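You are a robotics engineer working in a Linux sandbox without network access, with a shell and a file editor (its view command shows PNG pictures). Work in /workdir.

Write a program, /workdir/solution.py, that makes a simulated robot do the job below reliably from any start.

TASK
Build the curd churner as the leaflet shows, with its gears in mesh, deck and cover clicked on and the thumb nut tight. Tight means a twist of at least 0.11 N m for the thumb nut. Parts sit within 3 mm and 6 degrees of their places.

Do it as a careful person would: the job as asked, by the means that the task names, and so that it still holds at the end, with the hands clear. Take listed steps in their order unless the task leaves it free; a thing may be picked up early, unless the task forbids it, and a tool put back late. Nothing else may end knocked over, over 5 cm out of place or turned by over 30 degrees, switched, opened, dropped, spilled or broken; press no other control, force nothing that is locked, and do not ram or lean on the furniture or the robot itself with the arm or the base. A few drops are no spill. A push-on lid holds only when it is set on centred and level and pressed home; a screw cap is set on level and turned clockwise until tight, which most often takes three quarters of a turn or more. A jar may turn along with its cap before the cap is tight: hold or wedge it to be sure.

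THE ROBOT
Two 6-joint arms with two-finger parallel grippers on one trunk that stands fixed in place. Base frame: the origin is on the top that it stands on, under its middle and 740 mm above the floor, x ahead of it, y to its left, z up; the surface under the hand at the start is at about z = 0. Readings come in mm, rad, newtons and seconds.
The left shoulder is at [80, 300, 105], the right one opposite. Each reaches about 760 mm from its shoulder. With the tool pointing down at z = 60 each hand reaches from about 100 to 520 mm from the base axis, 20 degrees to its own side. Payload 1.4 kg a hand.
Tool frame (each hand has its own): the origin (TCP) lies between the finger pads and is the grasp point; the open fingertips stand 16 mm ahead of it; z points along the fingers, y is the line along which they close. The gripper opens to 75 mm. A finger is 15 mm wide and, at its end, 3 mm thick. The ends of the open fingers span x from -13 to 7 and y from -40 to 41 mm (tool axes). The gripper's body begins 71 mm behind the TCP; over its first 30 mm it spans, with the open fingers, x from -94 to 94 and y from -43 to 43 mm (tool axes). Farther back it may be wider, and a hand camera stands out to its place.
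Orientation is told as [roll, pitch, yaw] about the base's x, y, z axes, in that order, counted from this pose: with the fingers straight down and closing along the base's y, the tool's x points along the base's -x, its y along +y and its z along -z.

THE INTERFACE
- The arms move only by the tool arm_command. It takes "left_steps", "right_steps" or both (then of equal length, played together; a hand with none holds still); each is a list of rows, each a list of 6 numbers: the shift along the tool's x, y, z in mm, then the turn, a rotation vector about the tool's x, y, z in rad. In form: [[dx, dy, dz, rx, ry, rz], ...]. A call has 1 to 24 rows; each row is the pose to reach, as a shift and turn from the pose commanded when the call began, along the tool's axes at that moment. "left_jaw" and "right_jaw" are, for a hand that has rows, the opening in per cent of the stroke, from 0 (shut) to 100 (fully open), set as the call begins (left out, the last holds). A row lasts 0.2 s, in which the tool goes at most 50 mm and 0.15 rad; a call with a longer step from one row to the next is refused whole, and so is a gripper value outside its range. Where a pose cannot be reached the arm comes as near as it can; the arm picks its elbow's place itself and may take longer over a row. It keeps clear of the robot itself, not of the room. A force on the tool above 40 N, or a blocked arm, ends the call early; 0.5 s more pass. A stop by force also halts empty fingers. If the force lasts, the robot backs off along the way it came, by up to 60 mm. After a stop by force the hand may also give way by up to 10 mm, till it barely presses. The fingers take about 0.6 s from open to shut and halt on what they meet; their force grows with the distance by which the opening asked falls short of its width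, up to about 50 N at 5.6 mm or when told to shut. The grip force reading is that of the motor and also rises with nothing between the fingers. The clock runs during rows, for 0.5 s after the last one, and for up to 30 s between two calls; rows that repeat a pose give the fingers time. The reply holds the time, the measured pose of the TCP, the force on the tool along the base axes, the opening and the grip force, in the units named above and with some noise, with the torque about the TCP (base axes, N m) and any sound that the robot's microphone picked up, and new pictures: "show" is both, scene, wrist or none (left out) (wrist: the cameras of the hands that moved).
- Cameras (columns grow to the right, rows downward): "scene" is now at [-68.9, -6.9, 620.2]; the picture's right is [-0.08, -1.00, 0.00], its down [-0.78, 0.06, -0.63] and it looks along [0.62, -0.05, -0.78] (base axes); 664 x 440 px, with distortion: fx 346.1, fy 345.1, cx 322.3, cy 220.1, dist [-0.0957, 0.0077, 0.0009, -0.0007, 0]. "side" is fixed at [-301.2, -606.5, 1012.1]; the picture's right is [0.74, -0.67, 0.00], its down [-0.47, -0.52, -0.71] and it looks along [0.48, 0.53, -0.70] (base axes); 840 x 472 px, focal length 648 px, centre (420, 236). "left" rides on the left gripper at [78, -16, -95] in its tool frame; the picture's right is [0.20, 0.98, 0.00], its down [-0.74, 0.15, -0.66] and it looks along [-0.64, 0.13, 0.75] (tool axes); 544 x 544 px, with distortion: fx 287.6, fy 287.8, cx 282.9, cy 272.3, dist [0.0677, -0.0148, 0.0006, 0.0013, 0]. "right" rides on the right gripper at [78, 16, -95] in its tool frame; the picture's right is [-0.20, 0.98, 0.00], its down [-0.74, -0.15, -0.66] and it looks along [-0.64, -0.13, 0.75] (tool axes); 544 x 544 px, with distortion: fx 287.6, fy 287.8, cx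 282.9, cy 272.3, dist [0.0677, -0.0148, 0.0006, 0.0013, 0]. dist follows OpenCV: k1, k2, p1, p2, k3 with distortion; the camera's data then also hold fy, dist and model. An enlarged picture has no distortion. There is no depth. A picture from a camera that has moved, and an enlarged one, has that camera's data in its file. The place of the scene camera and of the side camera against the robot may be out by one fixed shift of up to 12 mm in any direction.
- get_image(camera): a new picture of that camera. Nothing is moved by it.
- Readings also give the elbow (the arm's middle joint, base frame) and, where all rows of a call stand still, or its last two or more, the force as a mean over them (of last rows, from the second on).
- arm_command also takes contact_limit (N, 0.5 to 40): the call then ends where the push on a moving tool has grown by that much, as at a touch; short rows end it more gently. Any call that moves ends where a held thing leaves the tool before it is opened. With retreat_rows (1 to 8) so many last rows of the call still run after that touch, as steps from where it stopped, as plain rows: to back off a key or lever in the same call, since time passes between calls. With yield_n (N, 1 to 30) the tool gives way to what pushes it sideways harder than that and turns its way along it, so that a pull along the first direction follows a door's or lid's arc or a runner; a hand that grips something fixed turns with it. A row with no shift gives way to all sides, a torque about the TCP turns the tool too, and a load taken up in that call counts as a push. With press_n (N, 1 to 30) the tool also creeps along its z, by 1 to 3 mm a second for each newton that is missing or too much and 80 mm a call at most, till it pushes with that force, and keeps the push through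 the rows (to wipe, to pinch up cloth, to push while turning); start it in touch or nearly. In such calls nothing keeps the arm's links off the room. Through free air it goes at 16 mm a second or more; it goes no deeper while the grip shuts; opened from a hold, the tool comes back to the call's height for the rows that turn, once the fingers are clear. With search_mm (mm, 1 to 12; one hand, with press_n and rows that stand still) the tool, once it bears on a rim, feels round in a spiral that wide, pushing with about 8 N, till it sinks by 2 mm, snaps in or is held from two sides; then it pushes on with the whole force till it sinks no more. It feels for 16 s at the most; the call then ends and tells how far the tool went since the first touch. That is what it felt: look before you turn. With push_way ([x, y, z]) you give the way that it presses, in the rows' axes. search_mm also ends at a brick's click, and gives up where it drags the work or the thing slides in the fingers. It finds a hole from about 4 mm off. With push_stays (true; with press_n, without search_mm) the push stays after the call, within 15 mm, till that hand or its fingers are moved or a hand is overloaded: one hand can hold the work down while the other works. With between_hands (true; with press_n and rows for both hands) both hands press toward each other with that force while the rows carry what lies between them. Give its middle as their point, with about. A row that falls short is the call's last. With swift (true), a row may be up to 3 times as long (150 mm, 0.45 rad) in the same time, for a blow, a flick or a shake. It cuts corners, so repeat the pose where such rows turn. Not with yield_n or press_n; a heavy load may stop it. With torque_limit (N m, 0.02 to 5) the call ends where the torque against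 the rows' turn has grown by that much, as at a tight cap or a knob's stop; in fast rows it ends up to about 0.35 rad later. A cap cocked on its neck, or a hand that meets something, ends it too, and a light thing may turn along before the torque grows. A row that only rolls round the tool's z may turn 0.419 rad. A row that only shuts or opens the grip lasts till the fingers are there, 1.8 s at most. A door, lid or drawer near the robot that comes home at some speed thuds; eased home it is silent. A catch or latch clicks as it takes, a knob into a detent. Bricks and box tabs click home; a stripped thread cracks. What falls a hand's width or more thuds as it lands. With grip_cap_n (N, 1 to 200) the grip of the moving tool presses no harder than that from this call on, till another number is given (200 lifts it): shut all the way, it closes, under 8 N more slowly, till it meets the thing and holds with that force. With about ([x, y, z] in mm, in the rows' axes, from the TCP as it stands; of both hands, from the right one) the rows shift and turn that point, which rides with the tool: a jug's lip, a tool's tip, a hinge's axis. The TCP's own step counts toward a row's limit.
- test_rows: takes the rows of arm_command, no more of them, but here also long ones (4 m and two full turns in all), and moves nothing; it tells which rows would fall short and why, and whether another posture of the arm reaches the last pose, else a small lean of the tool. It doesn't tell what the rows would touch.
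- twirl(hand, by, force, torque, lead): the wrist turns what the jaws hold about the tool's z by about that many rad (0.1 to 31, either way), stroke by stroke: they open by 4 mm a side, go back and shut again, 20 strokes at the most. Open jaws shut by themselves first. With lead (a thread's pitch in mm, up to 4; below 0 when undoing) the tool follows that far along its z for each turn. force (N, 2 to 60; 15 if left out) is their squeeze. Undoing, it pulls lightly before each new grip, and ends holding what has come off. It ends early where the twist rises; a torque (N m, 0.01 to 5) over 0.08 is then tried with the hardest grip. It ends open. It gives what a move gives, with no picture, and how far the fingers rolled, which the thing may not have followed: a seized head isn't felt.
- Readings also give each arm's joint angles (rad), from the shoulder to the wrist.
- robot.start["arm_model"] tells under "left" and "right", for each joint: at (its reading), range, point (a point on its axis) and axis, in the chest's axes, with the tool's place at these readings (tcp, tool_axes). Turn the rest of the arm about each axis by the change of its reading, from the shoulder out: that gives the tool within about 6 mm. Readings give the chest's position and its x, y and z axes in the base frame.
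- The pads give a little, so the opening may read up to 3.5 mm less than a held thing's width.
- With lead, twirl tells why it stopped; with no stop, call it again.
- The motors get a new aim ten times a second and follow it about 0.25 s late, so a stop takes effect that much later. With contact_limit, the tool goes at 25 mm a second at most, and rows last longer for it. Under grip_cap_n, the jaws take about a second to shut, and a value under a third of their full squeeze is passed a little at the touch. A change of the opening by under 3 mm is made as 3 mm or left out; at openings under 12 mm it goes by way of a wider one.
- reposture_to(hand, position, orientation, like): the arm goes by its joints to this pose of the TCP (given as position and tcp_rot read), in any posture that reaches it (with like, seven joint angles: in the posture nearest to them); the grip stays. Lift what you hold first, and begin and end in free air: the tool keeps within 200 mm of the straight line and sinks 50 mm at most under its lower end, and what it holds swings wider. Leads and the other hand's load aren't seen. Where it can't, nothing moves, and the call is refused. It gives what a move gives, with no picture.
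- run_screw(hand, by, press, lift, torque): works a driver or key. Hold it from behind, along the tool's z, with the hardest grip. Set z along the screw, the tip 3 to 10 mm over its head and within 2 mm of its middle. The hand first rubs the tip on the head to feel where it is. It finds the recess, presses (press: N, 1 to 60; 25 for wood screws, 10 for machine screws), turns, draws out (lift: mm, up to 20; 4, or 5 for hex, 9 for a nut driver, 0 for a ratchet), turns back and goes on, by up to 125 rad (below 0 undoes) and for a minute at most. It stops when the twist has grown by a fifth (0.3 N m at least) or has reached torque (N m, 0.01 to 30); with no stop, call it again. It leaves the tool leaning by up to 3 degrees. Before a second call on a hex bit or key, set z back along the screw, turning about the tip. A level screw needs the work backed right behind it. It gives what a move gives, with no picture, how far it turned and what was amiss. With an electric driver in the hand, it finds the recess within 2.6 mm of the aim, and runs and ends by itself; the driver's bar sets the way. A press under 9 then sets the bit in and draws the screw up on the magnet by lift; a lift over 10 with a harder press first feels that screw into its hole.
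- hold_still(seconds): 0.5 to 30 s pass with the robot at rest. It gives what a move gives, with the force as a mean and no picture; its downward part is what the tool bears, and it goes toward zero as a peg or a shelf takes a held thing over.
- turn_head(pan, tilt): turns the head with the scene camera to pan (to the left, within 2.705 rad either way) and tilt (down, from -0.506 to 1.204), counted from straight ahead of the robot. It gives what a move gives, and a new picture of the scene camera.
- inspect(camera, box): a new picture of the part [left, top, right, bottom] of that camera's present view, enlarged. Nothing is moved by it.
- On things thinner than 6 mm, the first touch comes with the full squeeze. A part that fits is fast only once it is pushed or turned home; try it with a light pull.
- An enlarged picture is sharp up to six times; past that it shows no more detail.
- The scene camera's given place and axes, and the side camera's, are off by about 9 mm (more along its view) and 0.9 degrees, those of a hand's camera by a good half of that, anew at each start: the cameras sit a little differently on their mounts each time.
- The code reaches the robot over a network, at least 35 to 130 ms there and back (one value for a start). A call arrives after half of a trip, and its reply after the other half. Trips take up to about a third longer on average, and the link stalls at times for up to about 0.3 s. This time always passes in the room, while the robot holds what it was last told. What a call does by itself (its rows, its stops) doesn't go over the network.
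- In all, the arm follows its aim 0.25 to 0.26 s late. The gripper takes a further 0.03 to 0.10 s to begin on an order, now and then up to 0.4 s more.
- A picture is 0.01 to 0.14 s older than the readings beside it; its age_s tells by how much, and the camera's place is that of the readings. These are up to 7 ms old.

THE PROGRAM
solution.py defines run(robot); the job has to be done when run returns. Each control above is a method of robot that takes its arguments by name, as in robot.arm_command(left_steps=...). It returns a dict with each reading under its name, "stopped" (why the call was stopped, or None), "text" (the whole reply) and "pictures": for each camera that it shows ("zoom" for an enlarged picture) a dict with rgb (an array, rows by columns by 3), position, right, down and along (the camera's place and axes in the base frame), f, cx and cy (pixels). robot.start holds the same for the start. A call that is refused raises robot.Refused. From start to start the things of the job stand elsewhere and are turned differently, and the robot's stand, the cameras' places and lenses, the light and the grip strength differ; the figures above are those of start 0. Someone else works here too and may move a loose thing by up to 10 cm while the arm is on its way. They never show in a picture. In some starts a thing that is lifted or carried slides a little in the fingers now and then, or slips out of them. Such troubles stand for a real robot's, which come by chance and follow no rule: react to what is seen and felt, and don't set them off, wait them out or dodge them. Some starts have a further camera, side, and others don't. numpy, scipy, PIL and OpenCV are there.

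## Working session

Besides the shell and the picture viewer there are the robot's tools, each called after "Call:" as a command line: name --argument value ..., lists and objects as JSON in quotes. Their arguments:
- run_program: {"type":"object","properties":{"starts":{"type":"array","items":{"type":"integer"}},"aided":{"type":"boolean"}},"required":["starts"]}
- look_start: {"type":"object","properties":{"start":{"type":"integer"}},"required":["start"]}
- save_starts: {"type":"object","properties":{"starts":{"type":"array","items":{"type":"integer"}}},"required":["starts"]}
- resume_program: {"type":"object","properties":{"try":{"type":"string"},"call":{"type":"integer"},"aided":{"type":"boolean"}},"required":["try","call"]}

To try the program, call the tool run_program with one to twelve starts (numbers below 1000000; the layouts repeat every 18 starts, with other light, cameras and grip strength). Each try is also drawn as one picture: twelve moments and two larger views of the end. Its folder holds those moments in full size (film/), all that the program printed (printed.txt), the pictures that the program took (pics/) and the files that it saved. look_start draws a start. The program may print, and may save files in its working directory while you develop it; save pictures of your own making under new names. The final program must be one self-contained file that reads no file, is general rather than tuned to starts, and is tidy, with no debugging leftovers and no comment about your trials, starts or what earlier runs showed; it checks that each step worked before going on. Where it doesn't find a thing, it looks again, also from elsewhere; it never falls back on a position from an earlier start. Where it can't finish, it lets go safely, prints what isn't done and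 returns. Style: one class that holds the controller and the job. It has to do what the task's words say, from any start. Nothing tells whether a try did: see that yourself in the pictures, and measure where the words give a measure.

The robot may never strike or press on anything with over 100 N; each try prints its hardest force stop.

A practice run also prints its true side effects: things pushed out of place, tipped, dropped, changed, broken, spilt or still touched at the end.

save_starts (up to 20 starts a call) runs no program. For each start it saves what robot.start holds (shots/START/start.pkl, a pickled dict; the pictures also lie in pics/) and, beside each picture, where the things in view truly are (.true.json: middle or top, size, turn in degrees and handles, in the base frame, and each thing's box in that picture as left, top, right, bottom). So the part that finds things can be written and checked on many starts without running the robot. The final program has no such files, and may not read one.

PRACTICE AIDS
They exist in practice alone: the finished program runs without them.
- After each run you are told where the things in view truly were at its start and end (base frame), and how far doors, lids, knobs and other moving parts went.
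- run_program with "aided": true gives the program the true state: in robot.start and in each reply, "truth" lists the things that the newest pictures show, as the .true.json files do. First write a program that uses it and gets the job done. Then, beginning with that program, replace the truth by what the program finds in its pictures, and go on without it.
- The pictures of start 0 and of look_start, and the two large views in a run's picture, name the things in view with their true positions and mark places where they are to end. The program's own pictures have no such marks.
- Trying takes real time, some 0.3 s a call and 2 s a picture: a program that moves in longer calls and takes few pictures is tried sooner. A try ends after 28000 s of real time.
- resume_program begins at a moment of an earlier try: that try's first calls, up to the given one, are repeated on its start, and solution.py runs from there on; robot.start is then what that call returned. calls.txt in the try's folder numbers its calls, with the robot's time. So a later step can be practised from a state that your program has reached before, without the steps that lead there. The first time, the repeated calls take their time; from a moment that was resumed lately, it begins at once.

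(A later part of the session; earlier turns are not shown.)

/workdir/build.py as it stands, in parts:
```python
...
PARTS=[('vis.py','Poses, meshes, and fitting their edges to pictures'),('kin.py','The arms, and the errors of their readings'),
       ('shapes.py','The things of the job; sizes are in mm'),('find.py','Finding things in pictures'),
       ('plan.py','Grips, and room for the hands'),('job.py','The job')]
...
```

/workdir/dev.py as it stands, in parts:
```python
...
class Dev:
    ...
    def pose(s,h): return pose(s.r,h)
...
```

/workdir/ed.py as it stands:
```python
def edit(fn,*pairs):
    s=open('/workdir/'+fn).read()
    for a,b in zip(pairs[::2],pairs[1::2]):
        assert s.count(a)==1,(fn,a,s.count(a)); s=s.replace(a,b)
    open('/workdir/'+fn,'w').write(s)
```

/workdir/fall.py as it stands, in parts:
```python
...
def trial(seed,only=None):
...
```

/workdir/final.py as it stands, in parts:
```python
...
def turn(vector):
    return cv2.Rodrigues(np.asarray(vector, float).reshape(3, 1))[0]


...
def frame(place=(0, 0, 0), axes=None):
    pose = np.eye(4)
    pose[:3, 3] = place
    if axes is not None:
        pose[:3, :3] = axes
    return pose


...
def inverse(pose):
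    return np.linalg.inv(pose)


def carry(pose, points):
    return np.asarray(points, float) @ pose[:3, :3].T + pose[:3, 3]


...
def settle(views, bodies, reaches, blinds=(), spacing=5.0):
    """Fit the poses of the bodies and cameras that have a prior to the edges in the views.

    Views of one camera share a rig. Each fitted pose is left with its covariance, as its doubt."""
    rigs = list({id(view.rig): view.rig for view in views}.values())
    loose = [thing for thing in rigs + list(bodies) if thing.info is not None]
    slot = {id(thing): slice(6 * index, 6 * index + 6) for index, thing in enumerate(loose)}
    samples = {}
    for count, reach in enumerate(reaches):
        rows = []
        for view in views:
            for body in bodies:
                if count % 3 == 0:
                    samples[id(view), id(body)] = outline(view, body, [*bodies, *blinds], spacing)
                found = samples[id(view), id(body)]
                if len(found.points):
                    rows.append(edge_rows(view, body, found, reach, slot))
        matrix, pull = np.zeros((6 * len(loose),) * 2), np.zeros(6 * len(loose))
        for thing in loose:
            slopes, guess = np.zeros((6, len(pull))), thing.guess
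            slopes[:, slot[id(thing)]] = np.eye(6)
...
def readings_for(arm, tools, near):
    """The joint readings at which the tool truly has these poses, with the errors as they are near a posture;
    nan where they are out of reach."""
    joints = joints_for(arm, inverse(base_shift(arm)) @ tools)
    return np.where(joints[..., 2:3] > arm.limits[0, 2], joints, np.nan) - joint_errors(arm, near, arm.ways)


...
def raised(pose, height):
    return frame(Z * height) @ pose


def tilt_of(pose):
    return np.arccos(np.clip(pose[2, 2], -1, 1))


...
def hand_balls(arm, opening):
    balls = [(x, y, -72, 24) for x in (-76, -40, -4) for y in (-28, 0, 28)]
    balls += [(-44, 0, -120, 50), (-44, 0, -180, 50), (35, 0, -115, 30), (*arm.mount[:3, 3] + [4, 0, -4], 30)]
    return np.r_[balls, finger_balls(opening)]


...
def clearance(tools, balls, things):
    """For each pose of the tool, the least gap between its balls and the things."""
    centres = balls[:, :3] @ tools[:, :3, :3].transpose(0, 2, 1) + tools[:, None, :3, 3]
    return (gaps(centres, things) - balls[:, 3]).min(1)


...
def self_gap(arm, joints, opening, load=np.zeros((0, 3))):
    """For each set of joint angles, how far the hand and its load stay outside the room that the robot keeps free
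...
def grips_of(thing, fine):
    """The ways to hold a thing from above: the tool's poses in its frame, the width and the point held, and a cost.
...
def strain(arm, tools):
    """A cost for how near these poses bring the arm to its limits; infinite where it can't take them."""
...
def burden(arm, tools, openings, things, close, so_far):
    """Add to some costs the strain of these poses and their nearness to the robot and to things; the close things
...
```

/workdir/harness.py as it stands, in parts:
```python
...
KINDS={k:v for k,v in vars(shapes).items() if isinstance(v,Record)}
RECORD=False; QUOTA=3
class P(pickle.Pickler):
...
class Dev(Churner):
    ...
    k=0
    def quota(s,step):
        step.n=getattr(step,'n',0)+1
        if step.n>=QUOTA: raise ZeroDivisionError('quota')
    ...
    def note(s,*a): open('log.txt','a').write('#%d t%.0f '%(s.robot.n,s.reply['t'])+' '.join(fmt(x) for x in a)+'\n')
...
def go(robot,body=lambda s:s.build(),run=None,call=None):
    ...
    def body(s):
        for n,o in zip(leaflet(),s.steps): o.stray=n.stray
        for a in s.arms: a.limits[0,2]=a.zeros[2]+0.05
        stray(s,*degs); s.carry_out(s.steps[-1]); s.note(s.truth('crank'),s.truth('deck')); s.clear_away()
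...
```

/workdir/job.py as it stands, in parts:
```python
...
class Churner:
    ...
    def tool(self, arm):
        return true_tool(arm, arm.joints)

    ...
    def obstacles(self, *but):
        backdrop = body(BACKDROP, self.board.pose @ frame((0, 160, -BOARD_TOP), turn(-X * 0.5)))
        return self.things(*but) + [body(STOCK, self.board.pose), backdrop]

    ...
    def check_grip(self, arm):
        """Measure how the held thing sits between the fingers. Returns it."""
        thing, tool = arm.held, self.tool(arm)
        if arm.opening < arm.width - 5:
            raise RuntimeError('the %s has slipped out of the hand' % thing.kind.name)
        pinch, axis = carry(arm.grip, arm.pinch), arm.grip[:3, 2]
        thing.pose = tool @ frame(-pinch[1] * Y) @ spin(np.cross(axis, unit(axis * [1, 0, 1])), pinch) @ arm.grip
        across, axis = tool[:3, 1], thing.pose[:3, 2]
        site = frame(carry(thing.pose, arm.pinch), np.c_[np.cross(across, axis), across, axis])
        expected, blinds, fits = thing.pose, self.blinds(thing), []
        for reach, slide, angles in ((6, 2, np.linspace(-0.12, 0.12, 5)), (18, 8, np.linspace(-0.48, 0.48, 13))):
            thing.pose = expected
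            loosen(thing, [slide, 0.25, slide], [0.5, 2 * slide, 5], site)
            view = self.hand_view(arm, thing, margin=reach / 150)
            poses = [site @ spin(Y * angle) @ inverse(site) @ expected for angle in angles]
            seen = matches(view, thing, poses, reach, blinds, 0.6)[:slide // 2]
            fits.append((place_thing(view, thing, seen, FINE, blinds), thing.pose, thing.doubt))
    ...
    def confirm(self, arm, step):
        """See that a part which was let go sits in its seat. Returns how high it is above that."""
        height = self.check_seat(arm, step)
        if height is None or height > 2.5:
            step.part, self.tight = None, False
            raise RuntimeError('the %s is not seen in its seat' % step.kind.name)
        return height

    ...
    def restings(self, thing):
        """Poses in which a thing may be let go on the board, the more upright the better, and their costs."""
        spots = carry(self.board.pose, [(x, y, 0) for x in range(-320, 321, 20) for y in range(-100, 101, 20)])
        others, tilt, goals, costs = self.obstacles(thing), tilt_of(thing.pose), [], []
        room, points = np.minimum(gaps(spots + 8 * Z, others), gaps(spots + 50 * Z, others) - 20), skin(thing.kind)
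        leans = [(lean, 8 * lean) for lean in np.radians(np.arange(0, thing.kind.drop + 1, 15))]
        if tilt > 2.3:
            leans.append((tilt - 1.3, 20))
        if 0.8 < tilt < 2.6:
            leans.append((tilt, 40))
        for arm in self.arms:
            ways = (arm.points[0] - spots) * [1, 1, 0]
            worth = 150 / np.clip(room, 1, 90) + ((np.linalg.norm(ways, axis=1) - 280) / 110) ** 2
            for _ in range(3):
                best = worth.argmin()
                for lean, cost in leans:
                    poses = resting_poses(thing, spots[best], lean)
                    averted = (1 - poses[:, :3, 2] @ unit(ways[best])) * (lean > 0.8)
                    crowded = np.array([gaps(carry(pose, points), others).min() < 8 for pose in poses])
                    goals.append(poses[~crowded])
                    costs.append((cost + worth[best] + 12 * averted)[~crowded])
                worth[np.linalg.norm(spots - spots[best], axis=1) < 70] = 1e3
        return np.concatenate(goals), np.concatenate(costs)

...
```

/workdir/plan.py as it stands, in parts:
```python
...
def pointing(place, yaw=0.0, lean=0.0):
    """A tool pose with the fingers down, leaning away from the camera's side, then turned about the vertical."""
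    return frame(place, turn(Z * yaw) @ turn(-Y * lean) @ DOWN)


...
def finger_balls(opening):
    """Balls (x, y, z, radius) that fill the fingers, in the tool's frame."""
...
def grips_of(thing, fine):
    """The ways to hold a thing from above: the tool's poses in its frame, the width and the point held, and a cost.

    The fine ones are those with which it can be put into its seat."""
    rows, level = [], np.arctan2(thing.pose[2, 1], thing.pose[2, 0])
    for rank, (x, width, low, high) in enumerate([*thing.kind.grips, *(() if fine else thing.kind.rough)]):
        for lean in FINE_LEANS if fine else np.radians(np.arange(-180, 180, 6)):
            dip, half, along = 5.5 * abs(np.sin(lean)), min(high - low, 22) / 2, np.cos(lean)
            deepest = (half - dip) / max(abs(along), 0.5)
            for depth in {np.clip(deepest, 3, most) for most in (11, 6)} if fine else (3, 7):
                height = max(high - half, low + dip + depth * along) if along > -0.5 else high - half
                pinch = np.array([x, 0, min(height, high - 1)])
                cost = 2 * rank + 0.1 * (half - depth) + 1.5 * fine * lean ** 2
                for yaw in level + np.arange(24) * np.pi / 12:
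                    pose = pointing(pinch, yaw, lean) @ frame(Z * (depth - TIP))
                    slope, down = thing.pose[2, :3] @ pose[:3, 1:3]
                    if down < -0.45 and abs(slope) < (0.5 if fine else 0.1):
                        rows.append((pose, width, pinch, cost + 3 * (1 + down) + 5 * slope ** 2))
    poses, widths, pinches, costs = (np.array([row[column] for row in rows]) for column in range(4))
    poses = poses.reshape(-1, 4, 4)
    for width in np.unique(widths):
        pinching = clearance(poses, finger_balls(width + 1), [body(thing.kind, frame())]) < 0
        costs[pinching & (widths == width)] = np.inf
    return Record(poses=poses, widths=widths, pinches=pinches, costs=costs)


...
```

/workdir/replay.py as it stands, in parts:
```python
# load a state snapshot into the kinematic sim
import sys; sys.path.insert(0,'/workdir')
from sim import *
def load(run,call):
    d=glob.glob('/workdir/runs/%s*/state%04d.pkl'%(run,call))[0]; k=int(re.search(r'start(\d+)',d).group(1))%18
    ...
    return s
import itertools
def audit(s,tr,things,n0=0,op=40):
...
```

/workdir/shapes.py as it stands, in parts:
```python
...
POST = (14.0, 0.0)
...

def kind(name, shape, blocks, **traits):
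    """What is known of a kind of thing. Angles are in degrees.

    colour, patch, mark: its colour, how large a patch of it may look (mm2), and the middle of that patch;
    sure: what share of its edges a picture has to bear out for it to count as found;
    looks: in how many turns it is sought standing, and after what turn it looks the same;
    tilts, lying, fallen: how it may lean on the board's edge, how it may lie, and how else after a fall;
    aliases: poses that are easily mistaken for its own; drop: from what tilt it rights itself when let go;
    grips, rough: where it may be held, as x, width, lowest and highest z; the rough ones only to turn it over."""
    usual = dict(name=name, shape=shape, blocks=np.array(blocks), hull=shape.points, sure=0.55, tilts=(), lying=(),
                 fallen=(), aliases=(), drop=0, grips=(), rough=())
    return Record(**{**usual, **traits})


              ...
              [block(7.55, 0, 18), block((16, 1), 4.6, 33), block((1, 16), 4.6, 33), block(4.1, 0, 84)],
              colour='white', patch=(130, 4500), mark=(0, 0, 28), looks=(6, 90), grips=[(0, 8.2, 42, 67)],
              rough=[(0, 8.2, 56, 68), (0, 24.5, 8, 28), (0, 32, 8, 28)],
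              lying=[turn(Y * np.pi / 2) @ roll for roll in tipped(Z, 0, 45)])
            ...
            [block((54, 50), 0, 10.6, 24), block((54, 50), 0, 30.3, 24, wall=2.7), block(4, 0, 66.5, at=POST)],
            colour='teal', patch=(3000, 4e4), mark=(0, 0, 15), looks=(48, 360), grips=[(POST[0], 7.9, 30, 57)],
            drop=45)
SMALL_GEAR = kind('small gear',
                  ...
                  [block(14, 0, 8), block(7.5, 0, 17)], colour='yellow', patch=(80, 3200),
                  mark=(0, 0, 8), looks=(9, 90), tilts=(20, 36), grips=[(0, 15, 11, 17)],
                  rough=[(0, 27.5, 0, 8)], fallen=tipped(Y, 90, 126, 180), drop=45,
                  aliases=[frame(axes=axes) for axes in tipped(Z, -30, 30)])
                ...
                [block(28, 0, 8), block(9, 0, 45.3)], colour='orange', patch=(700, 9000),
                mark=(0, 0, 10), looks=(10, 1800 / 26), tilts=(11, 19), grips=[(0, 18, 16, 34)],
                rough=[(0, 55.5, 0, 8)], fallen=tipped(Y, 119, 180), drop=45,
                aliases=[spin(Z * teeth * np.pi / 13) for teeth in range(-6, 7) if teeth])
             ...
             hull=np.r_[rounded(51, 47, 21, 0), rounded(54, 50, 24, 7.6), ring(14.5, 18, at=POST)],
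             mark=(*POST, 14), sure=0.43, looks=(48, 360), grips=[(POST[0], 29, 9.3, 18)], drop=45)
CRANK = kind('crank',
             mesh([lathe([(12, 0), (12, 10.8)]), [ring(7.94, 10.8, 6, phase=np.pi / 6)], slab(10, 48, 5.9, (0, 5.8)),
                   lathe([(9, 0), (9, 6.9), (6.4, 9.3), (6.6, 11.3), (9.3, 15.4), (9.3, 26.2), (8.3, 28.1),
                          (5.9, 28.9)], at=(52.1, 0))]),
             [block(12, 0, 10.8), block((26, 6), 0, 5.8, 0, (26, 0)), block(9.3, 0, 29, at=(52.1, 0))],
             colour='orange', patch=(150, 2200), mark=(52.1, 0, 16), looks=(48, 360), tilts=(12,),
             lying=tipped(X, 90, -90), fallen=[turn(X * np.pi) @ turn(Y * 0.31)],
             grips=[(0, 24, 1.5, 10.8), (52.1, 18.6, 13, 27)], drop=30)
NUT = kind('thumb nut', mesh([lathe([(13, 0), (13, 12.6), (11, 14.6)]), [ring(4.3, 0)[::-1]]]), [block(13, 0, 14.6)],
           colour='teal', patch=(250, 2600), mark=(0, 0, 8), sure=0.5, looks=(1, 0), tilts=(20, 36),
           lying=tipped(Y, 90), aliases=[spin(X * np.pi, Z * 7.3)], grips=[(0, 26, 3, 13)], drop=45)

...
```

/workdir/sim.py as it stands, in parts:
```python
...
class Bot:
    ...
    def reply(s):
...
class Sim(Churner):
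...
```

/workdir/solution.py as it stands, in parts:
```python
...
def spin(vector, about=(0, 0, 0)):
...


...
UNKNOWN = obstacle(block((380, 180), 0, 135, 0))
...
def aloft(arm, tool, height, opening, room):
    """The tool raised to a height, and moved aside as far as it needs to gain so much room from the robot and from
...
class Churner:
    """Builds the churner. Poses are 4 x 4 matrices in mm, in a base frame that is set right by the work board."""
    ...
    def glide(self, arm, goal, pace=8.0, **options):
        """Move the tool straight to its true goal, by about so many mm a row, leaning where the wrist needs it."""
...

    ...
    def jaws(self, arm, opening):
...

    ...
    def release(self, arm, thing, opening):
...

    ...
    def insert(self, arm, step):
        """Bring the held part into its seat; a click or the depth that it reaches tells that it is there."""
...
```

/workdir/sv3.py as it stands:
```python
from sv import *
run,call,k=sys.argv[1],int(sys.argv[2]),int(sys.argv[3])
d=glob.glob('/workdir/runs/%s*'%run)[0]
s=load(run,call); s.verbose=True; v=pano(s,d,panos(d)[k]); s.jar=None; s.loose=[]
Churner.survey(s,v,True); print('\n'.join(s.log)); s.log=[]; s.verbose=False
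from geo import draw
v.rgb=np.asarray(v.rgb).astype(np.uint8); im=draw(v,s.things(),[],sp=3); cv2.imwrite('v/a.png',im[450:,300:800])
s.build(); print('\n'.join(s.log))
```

```bash
cd /workdir && cat > fall2.py <<'E'
from fall import *
def case(seed,name):
    got=[]
    class Stop(Exception): pass
    def co(s,step):
        if step.kind.name==name: got.append((s,step)); raise Stop
        raise RuntimeError
    old=Sim.carry_out; Sim.carry_out=co
    try:
        with contextlib.redirect_stdout(io.StringIO()): trial(seed,ONLY)
    except Stop: pass
    Sim.carry_out=old; return got[0]
ONLY=None
def diag(s,t):
    print('POSE',np.degrees(tilt_of(t.pose)),carry(t.pose,[[0,0,5],[52,0,15]]).ravel(),'board-local',carry(inverse(s.board.pose),carry(t.pose,[[0,0,5],[52,0,15]])).ravel())
    g=grips_of(t,False); picks=t.pose@g.poses; others=s.obstacles(t)
    for arm in s.arms:
        st=strain(arm,picks)+g.costs; ok=np.isfinite(st); b=burden(arm,picks,g.widths+16,others,[t,s.board],g.costs)
        for w in np.unique(g.widths):
            i=np.flatnonzero(ok&(g.widths==w))
            if not len(i): continue
            c=clearance(picks[i],hand_balls(arm,w+16),[t,s.board]); o=clearance(picks[i],hand_balls(arm,w+16),others); sg=np.minimum(*(self_gap(arm,readings_for(arm,raised(picks[i],h),arm.joints),w+16) for h in (0,35)))
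            print(' ',arm.hand,w,len(i),'clear',(c>-.33).sum(),'others',(o>2).sum(),'self',(sg>-6).sum(),'all',np.isfinite(b[i]).sum())
if __name__=='__main__':
    for seed in map(int,sys.argv[1:]):
        s,step=case(seed,'crank'); diag(s,[t for t in s.loose if t.kind is CRANK][0])
E
python fall2.py 8 17 35 42
```

```text
POSE 90.0 [188.  252.6  12.  169.7 302.3  12. ] board-local [-167.6 -185.9    3.  -217.  -205.     3. ]
  left 18.6 6 clear 6 others 6 self 0 all 0
POSE 162.23830835094446 [138.7 237.    9.2 143.  289.3  15.5] board-local [-197.2 -180.6    0.2 -249.6 -176.3    6.5]
  left 18.6 129 clear 94 others 129 self 8 all 0
  left 24.0 116 clear 52 others 116 self 11 all 1
  right 18.6 24 clear 12 others 24 self 0 all 0
  right 24.0 42 clear 12 others 42 self 7 all 1
POSE 162.23830835094446 [114.1 303.9   9.2 153.1 339.1  15.5] board-local [-264.2 -205.3    0.2 -299.4 -166.2    6.5]
  left 18.6 83 clear 11 others 83 self 58 all 2
  left 24.0 52 clear 22 others 52 self 9 all 0
  right 18.6 6 clear 0 others 6 self 0 all 0
  right 24.0 22 clear 2 others 22 self 0 all 0
POSE 162.23830835094446 [257.1 396.8   9.2 308.7 386.5  15.5] board-local [-399.6 -119.6    0.2 -389.6  -68.     6.5]
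  left 18.6 83 clear 1 others 83 self 83 all 1
  left 24.0 86 clear 0 others 86 self 86 all 0
```

```bash
cd /workdir && python - <<'E'
from ed import edit
edit('job.py','''        if 0.8 < tilt < 2.6:
''','''        if tilt > 0.8:
''')
edit('shapes.py','''grips=[(0, 24, 1.5, 10.8), (52.1, 18.6, 13, 27)], drop=30)''','''grips=[(0, 24, 1.5, 10.8), (52.1, 18.6, 13, 27)], rough=[(28, 11.8, 0, 5.8)], drop=30)''')
E
python sv3.py 055_start161 608 -2 2>&1 | tail -12; python - <<'E'
import re
s=open('/workdir/fall.py').read()
E
(timeout 500 python fall.py 0 60 crank > fall_a.txt 2>&1 & timeout 500 python fall.py 60 120 crank > fall_b.txt 2>&1; wait); cat fall_a.txt fall_b.txt | awk '{k=$3" "$5" sd"$9; n[k]++; if($2=="FAIL")f[k]++} END{for(k in n) print k, n[k], f[k]+0}' | sort; grep -h -v "setdowns [0-9] $" fall_a.txt fall_b.txt | cut -c1-170 | head -50
```

```text
Trying again: there is no way to take the crank.
Trying again: there is no way to take the crank.
Giving up: too much went wrong at the crank. Not done: crank, thumb nut, tightening the nut.
t0 TROUBLE there is no way to take the crank
t13 TROUBLE there is no way to take the crank
t26 TROUBLE there is no way to take the crank
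t38 TROUBLE there is no way to take the crank
t51 TROUBLE there is no way to take the crank
t64 TROUBLE there is no way to take the crank
t77 TROUBLE there is no way to take the crank
t90 TROUBLE there is no way to take the crank
t102 TROUBLE there is no way to take the crank
crank 0 sd0 30 0
crank 0 sd1 4 0
crank 162 sd2 30 0
crank 162 sd3 2 0
crank 90 sd0 3 3
crank 90 sd1 45 0
crank 90 sd2 6 0
17 FAIL crank tilt 90 at 132,237 setdowns 0 {'there is no way to take the crank'}
67 FAIL crank tilt 90 at 291,237 setdowns 0 {'there is no way to take the crank'}
97 ok crank tilt 0 at 183,196 setdowns 1 {'the crank cannot be put in place as it is hel'}
119 FAIL crank tilt 90 at 174,327 setdowns 0 {'there is no way to take the crank'}
```

```bash
cd /workdir && cat > fall3.py <<'E'
import fall2
from fall2 import *
from replay import load
fall2.ONLY=['crank']
for seed in (17,67,119):
    s,step=case(seed,'crank'); diag(s,[t for t in s.loose if t.kind is CRANK][0])
s=load('055_start161',608); t=body(CRANK,pickle.load(open('crank161.pkl','rb'))); s.loose.append(t); diag(s,t)
E
python fall3.py
```

```text
POSE 90.0 [126.6 211.2  12.  145.7 260.6  12. ] board-local [-171.5 -192.7    3.  -220.9 -173.6    3. ]
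  left 18.6 6 clear 6 others 6 self 0 all 0
POSE 90.0 [286.9 262.7  21.  286.4 209.7  21. ] board-local [-282.7  -94.8   12.  -229.8  -94.6   12. ]
  left 18.6 24 clear 24 others 0 self 24 all 0
POSE 90.0 [186.2 350.7  12.  170.3 300.2  12. ] board-local [-270.3 -193.8    3.  -219.5 -208.8    3. ]
  left 18.6 6 clear 6 others 6 self 0 all 0
POSE 161.6531357015022 [138.9 248.9   9.3 105.7 289.7  15.2] board-local [-208.  -166.6    0.3 -249.7 -198.7    6.2]
  left 18.6 82 clear 60 others 82 self 0 all 0
  left 24.0 80 clear 0 others 63 self 60 all 0
  right 18.6 12 clear 4 others 12 self 1 all 0
  right 24.0 33 clear 0 others 33 self 26 all 0
```

```bash
cd /workdir && python - <<'E'
from ed import edit
edit('shapes.py','''def kind(name, shape, blocks, **traits):''','''def hold(width, low, high, at=(0, 0, 0), axes=np.eye(3)):
    """Where the fingers may take a thing: across the z axis of a frame in it, between two heights."""
    return width, low, high, frame(at, axes)


def kind(name, shape, blocks, **traits):''',
'''grips, rough: where it may be held, as x, width, lowest and highest z; the rough ones only to turn it over."""''',
'''grips, rough: where it may be held; the rough ones only to move it or turn it over."""''',
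'''grips=[(0, 8.2, 42, 67)],
              rough=[(0, 8.2, 56, 68), (0, 24.5, 8, 28), (0, 32, 8, 28)],''','''grips=[hold(8.2, 42, 67)],
              rough=[hold(8.2, 56, 68), hold(24.5, 8, 28), hold(32, 8, 28)],''',
'''looks=(48, 360), grips=[(POST[0], 7.9, 30, 57)],
            drop=45)''','''looks=(48, 360), drop=45,
            grips=[hold(7.9, 30, 57, (*POST, 0))])''',
'''grips=[(0, 15, 11, 17)],
                  rough=[(0, 27.5, 0, 8)]''','''grips=[hold(15, 11, 17)],
                  rough=[hold(27.5, 0, 8)]''',
'''grips=[(0, 18, 16, 34)],
                rough=[(0, 55.5, 0, 8)]''','''grips=[hold(18, 16, 34)],
                rough=[hold(55.5, 0, 8)]''',
'''grips=[(POST[0], 29, 9.3, 18)]''','''grips=[hold(29, 9.3, 18, (*POST, 0))]''',
'''grips=[(0, 24, 1.5, 10.8), (52.1, 18.6, 13, 27)], rough=[(28, 11.8, 0, 5.8)], drop=30)''',
'''grips=[hold(24, 1.5, 10.8), hold(18.6, 13, 27, 52.1 * X)], drop=30,
             rough=[hold(11.8, 0, 5.8, 28 * X), hold(5.8, -5.9, 5.9, (28, 0, 2.9), turn(X * np.pi / 2))])''',
'''grips=[(0, 26, 3, 13)]''','''grips=[hold(26, 3, 13)]''')
edit('plan.py','''    rows, level = [], np.arctan2(thing.pose[2, 1], thing.pose[2, 0])
    for rank, (x, width, low, high) in enumerate([*thing.kind.grips, *(() if fine else thing.kind.rough)]):
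''','''    rows = []
    for rank, (width, low, high, site) in enumerate([*thing.kind.grips, *(() if fine else thing.kind.rough)]):
        level = np.arctan2(*(thing.pose @ site)[2, 1::-1])
''','''                pinch = np.array([x, 0, min(height, high - 1)])
''','''                pinch = Z * min(height, high - 1)
''','''                    pose = pointing(pinch, yaw, lean) @''','''                    pose = site @ pointing(pinch, yaw, lean) @''',
'''rows.append((pose, width, pinch, cost''','''rows.append((pose, width, carry(site, pinch), cost''')
edit('job.py','''        pinch, axis = carry(arm.grip, arm.pinch), arm.grip[:3, 2]
''','''        squared = 2 if abs(arm.grip[1, 2]) < 0.7 else 1
        pinch, axis = carry(arm.grip, arm.pinch), arm.grip[:3, squared]
''','''        across, axis = tool[:3, 1], thing.pose[:3, 2]
''','''        across, axis = tool[:3, 1], thing.pose[:3, squared]
''')
E
python fall3.py; python - <<'E'
from plan import *
import pickle
t=body(CRANK,pickle.load(open('/workdir/crank161.pkl','rb'))); g=grips_of(t,False); i=g.widths==11.8
c=clearance(g.poses[i],finger_balls(12.8),[body(CRANK,frame())]); print(i.sum(),np.sort(c)[::-1][:10], g.pinches[i][:3], g.poses[i][c.argmax()])
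E
```

```text
POSE 90.0 [126.6 211.2  12.  145.7 260.6  12. ] board-local [-171.5 -192.7    3.  -220.9 -173.6    3. ]
  left 5.8 20 clear 20 others 20 self 0 all 0
  left 18.6 6 clear 6 others 6 self 0 all 0
  right 5.8 10 clear 8 others 10 self 2 all 2
POSE 90.0 [286.9 262.7  21.  286.4 209.7  21. ] board-local [-282.7  -94.8   12.  -229.8  -94.6   12. ]
  left 5.8 30 clear 30 others 30 self 30 all 30
  left 18.6 24 clear 24 others 0 self 24 all 0
  right 5.8 9 clear 6 others 9 self 9 all 6
POSE 90.0 [186.2 350.7  12.  170.3 300.2  12. ] board-local [-270.3 -193.8    3.  -219.5 -208.8    3. ]
  left 5.8 22 clear 22 others 22 self 16 all 16
  left 18.6 6 clear 6 others 6 self 0 all 0
  right 5.8 4 clear 2 others 4 self 4 all 2
POSE 161.6531357015022 [138.9 248.9   9.3 105.7 289.7  15.2] board-local [-208.  -166.6    0.3 -249.7 -198.7    6.2]
  left 18.6 82 clear 60 others 82 self 0 all 0
  left 24.0 80 clear 0 others 63 self 60 all 0
  right 18.6 12 clear 4 others 12 self 1 all 0
  right 24.0 33 clear 0 others 33 self 26 all 0
252 [-0.0202871  -0.0202871  -0.04276603 -0.04276603 -0.06067196 -0.06067196
 -0.07382748 -0.07382748 -0.08208846 -0.08208846] [[28.   0.   2.9]
 [28.   0.   2.9]
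 [28.   0.   2.9]] [[ 9.91256595e-01 -8.09678531e-02 -1.04185266e-01  2.92918973e+01]
 [ 8.05243027e-02  9.96716713e-01 -8.46344526e-03  1.04946721e-01]
 [ 1.04528463e-01  0.00000000e+00  9.94521895e-01 -9.43207150e+00]
 [ 0.00000000e+00  0.00000000e+00  0.00000000e+00  1.00000000e+00]]
```

```bash
cd /workdir && python - <<'E'
from ed import edit
edit('plan.py','''        level = np.arctan2(*(thing.pose @ site)[2, 1::-1])
''','''        yaws = np.r_[np.arctan2(*(thing.pose @ site)[2, 1::-1]) + np.arange(24) * np.pi / 12, 0, np.pi]
''','''                for yaw in level + np.arange(24) * np.pi / 12:''','''                for yaw in yaws:''')
E
python fall3.py | tail -7;  python sv3.py 055_start161 608 -2 2>&1 | tail -12
(timeout 400 python fall.py 0 60 crank > fall_a.txt 2>&1 & timeout 400 python fall.py 60 120 crank > fall_b.txt 2>&1; wait); cat fall_a.txt fall_b.txt | awk '{k=$3" "$5" sd"$9; n[k]++; if($2=="FAIL")f[k]++} END{for(k in n) print k, n[k], f[k]+0}' | sort; grep -h -v "setdowns [0-9] $" fall_a.txt fall_b.txt | cut -c1-170 | head -50
```

```text
  left 18.6 6 clear 6 others 6 self 0 all 0
  right 5.8 8 clear 4 others 8 self 8 all 4
POSE 161.6531357015022 [138.9 248.9   9.3 105.7 289.7  15.2] board-local [-208.  -166.6    0.3 -249.7 -198.7    6.2]
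  left 18.6 82 clear 60 others 82 self 0 all 0
  left 24.0 80 clear 0 others 63 self 60 all 0
  right 18.6 12 clear 4 others 12 self 1 all 0
  right 24.0 33 clear 0 others 33 self 26 all 0
Trying again: there is no way to take the crank.
Trying again: there is no way to take the crank.
Giving up: too much went wrong at the crank. Not done: crank, thumb nut, tightening the nut.
t0 TROUBLE there is no way to take the crank
t13 TROUBLE there is no way to take the crank
t26 TROUBLE there is no way to take the crank
t38 TROUBLE there is no way to take the crank
t51 TROUBLE there is no way to take the crank
t64 TROUBLE there is no way to take the crank
t77 TROUBLE there is no way to take the crank
t90 TROUBLE there is no way to take the crank
t102 TROUBLE there is no way to take the crank
crank 0 sd0 27 0
crank 0 sd1 4 0
crank 162 sd2 27 0
crank 162 sd3 2 0
crank 90 sd1 42 0
crank 90 sd2 7 0
crank 90 sd3 1 0
67 ok crank tilt 90 at 291,237 setdowns 3 {'the crank cannot be put in place as it is hel'}
97 ok crank tilt 0 at 183,196 setdowns 1 {'the crank cannot be put in place as it is hel'}
```

```bash
cd /workdir && python - <<'E'
from ed import edit
edit('plan.py','''(0.5 if fine else 0.1)''','''(0.5 if fine else 0.14)''')
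E
python fall3.py | tail -7;  python sv3.py 055_start161 608 -2 2>&1 | tail -12
```

```text
POSE 161.6531357015022 [138.9 248.9   9.3 105.7 289.7  15.2] board-local [-208.  -166.6    0.3 -249.7 -198.7    6.2]
  left 11.8 22 clear 21 others 21 self 3 all 2
  left 18.6 110 clear 76 others 107 self 3 all 0
  left 24.0 105 clear 0 others 79 self 71 all 0
  right 11.8 12 clear 6 others 8 self 7 all 1
  right 18.6 22 clear 5 others 22 self 3 all 0
  right 24.0 47 clear 0 others 45 self 38 all 0
t0 found jar 0.66 [281.1 44.3 74.1] 0.02
t0 found crank 0.81 [122.6 269.7 7.6] 161.65
t0 found thumb nut 0.63 [347.9 -296.7 16.3] 0.00
The churner is built and its thumb nut is tight.
t0 STEP crank left False 117.63 11.80 162.00
t27 SETDOWN [294.7 390.9 23.1] 161.42
t63 STEP crank left False 29.73 24.00 126.00
t84 SETDOWN [297.7 -141.6 21.0] 86.93
t122 STEP crank right False 7.00 18.60 42.00
t145 SETDOWN [226.7 -94.0 9.0] 0.00
t161 STEP crank right True 4.11 18.60 15.00
t226 STEP thumb nut right True 2.99 26 15.00
```

```bash
cd /workdir
python - <<'E'
from ed import edit
edit('harness.py','''    k=0
    def quota''','''    k=0
    def fetch(s,step):
        arm=Churner.fetch(s,step)
        if DROP and not hasattr(step,'dropped'):
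            step.dropped=1; rng=np.random.default_rng(int(s.reply['t']*100))
            if rng.random()<DROP:
                h=rng.uniform(5,90); T=s.tool(arm); up=lambda d:aloft(arm,T,T[2,3]+d,arm.opening,20)
                s.glide(arm,up(h),12); s.note('DROP',step.kind.name,h)
                goal=up(h+15); goal=spin(rng.normal(size=3)*[0,0,.1],goal[:3,3])@goal; s.glide(arm,goal,12,opening=arm.width+5); s.jaws(arm,0)
                raise RuntimeError('dev drop')
        return arm
    def tighten(s,arm,step):
        if not DROP: return Churner.tighten(s,arm,step)
        s.release(arm,step.part,38); s.confirm(arm,step); s.tight=True
    def quota''','RECORD=False; QUOTA=3','RECORD=False; QUOTA=3; DROP=0')
E
cat dev_solution.py; cat > drop_solution.py <<'E'
import sys; sys.path.insert(0,'/workdir')
import harness
harness.DROP=0.6; harness.QUOTA=5
def run(robot): harness.go(robot)
E
(python sim.py 0 1 2 3 4 5 6 7 8 > s1.txt & python sim.py 9 10 11 12 13 14 15 16 17 > s2.txt; wait); cat s1.txt s2.txt | grep -v "^The churner" | cut -c1-30 | tr '\n' ';'; grep -c "^The churner" s1.txt s2.txt; grep -c TROUBLE s1.txt s2.txt; cp drop_solution.py solution.py
```

```text
import sys; sys.path.insert(0,'/workdir')
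from harness import *
def run(robot): go(robot)
0 bend 0.52 t840 calls 275 cpu;1 bend 0.46 t791 calls 266 cpu;2 bend 0.43 t998 calls 330 cpu;3 bend 0.55 t966 calls 318 cpu;4 bend 0.34 t937 calls 309 cpu;5 bend 0.46 t770 calls 254 cpu;6 bend 0.57 t796 calls 264 cpu;7 bend 0.60 t833 calls 280 cpu;8 bend 0.46 t820 calls 275 cpu;9 bend 0.43 t843 calls 275 cpu;10 bend 0.42 t927 calls 316 cp;11 bend 0.43 t833 calls 279 cp;12 bend 0.43 t891 calls 289 cp;13 bend 0.47 t784 calls 260 cp;14 bend 0.41 t991 calls 339 cp;15 bend 0.45 t908 calls 299 cp;16 bend 0.35 t805 calls 273 cp;17 bend 0.46 t817 calls 271 cp;s1.txt:9
s2.txt:9
s1.txt:0
s2.txt:0
```

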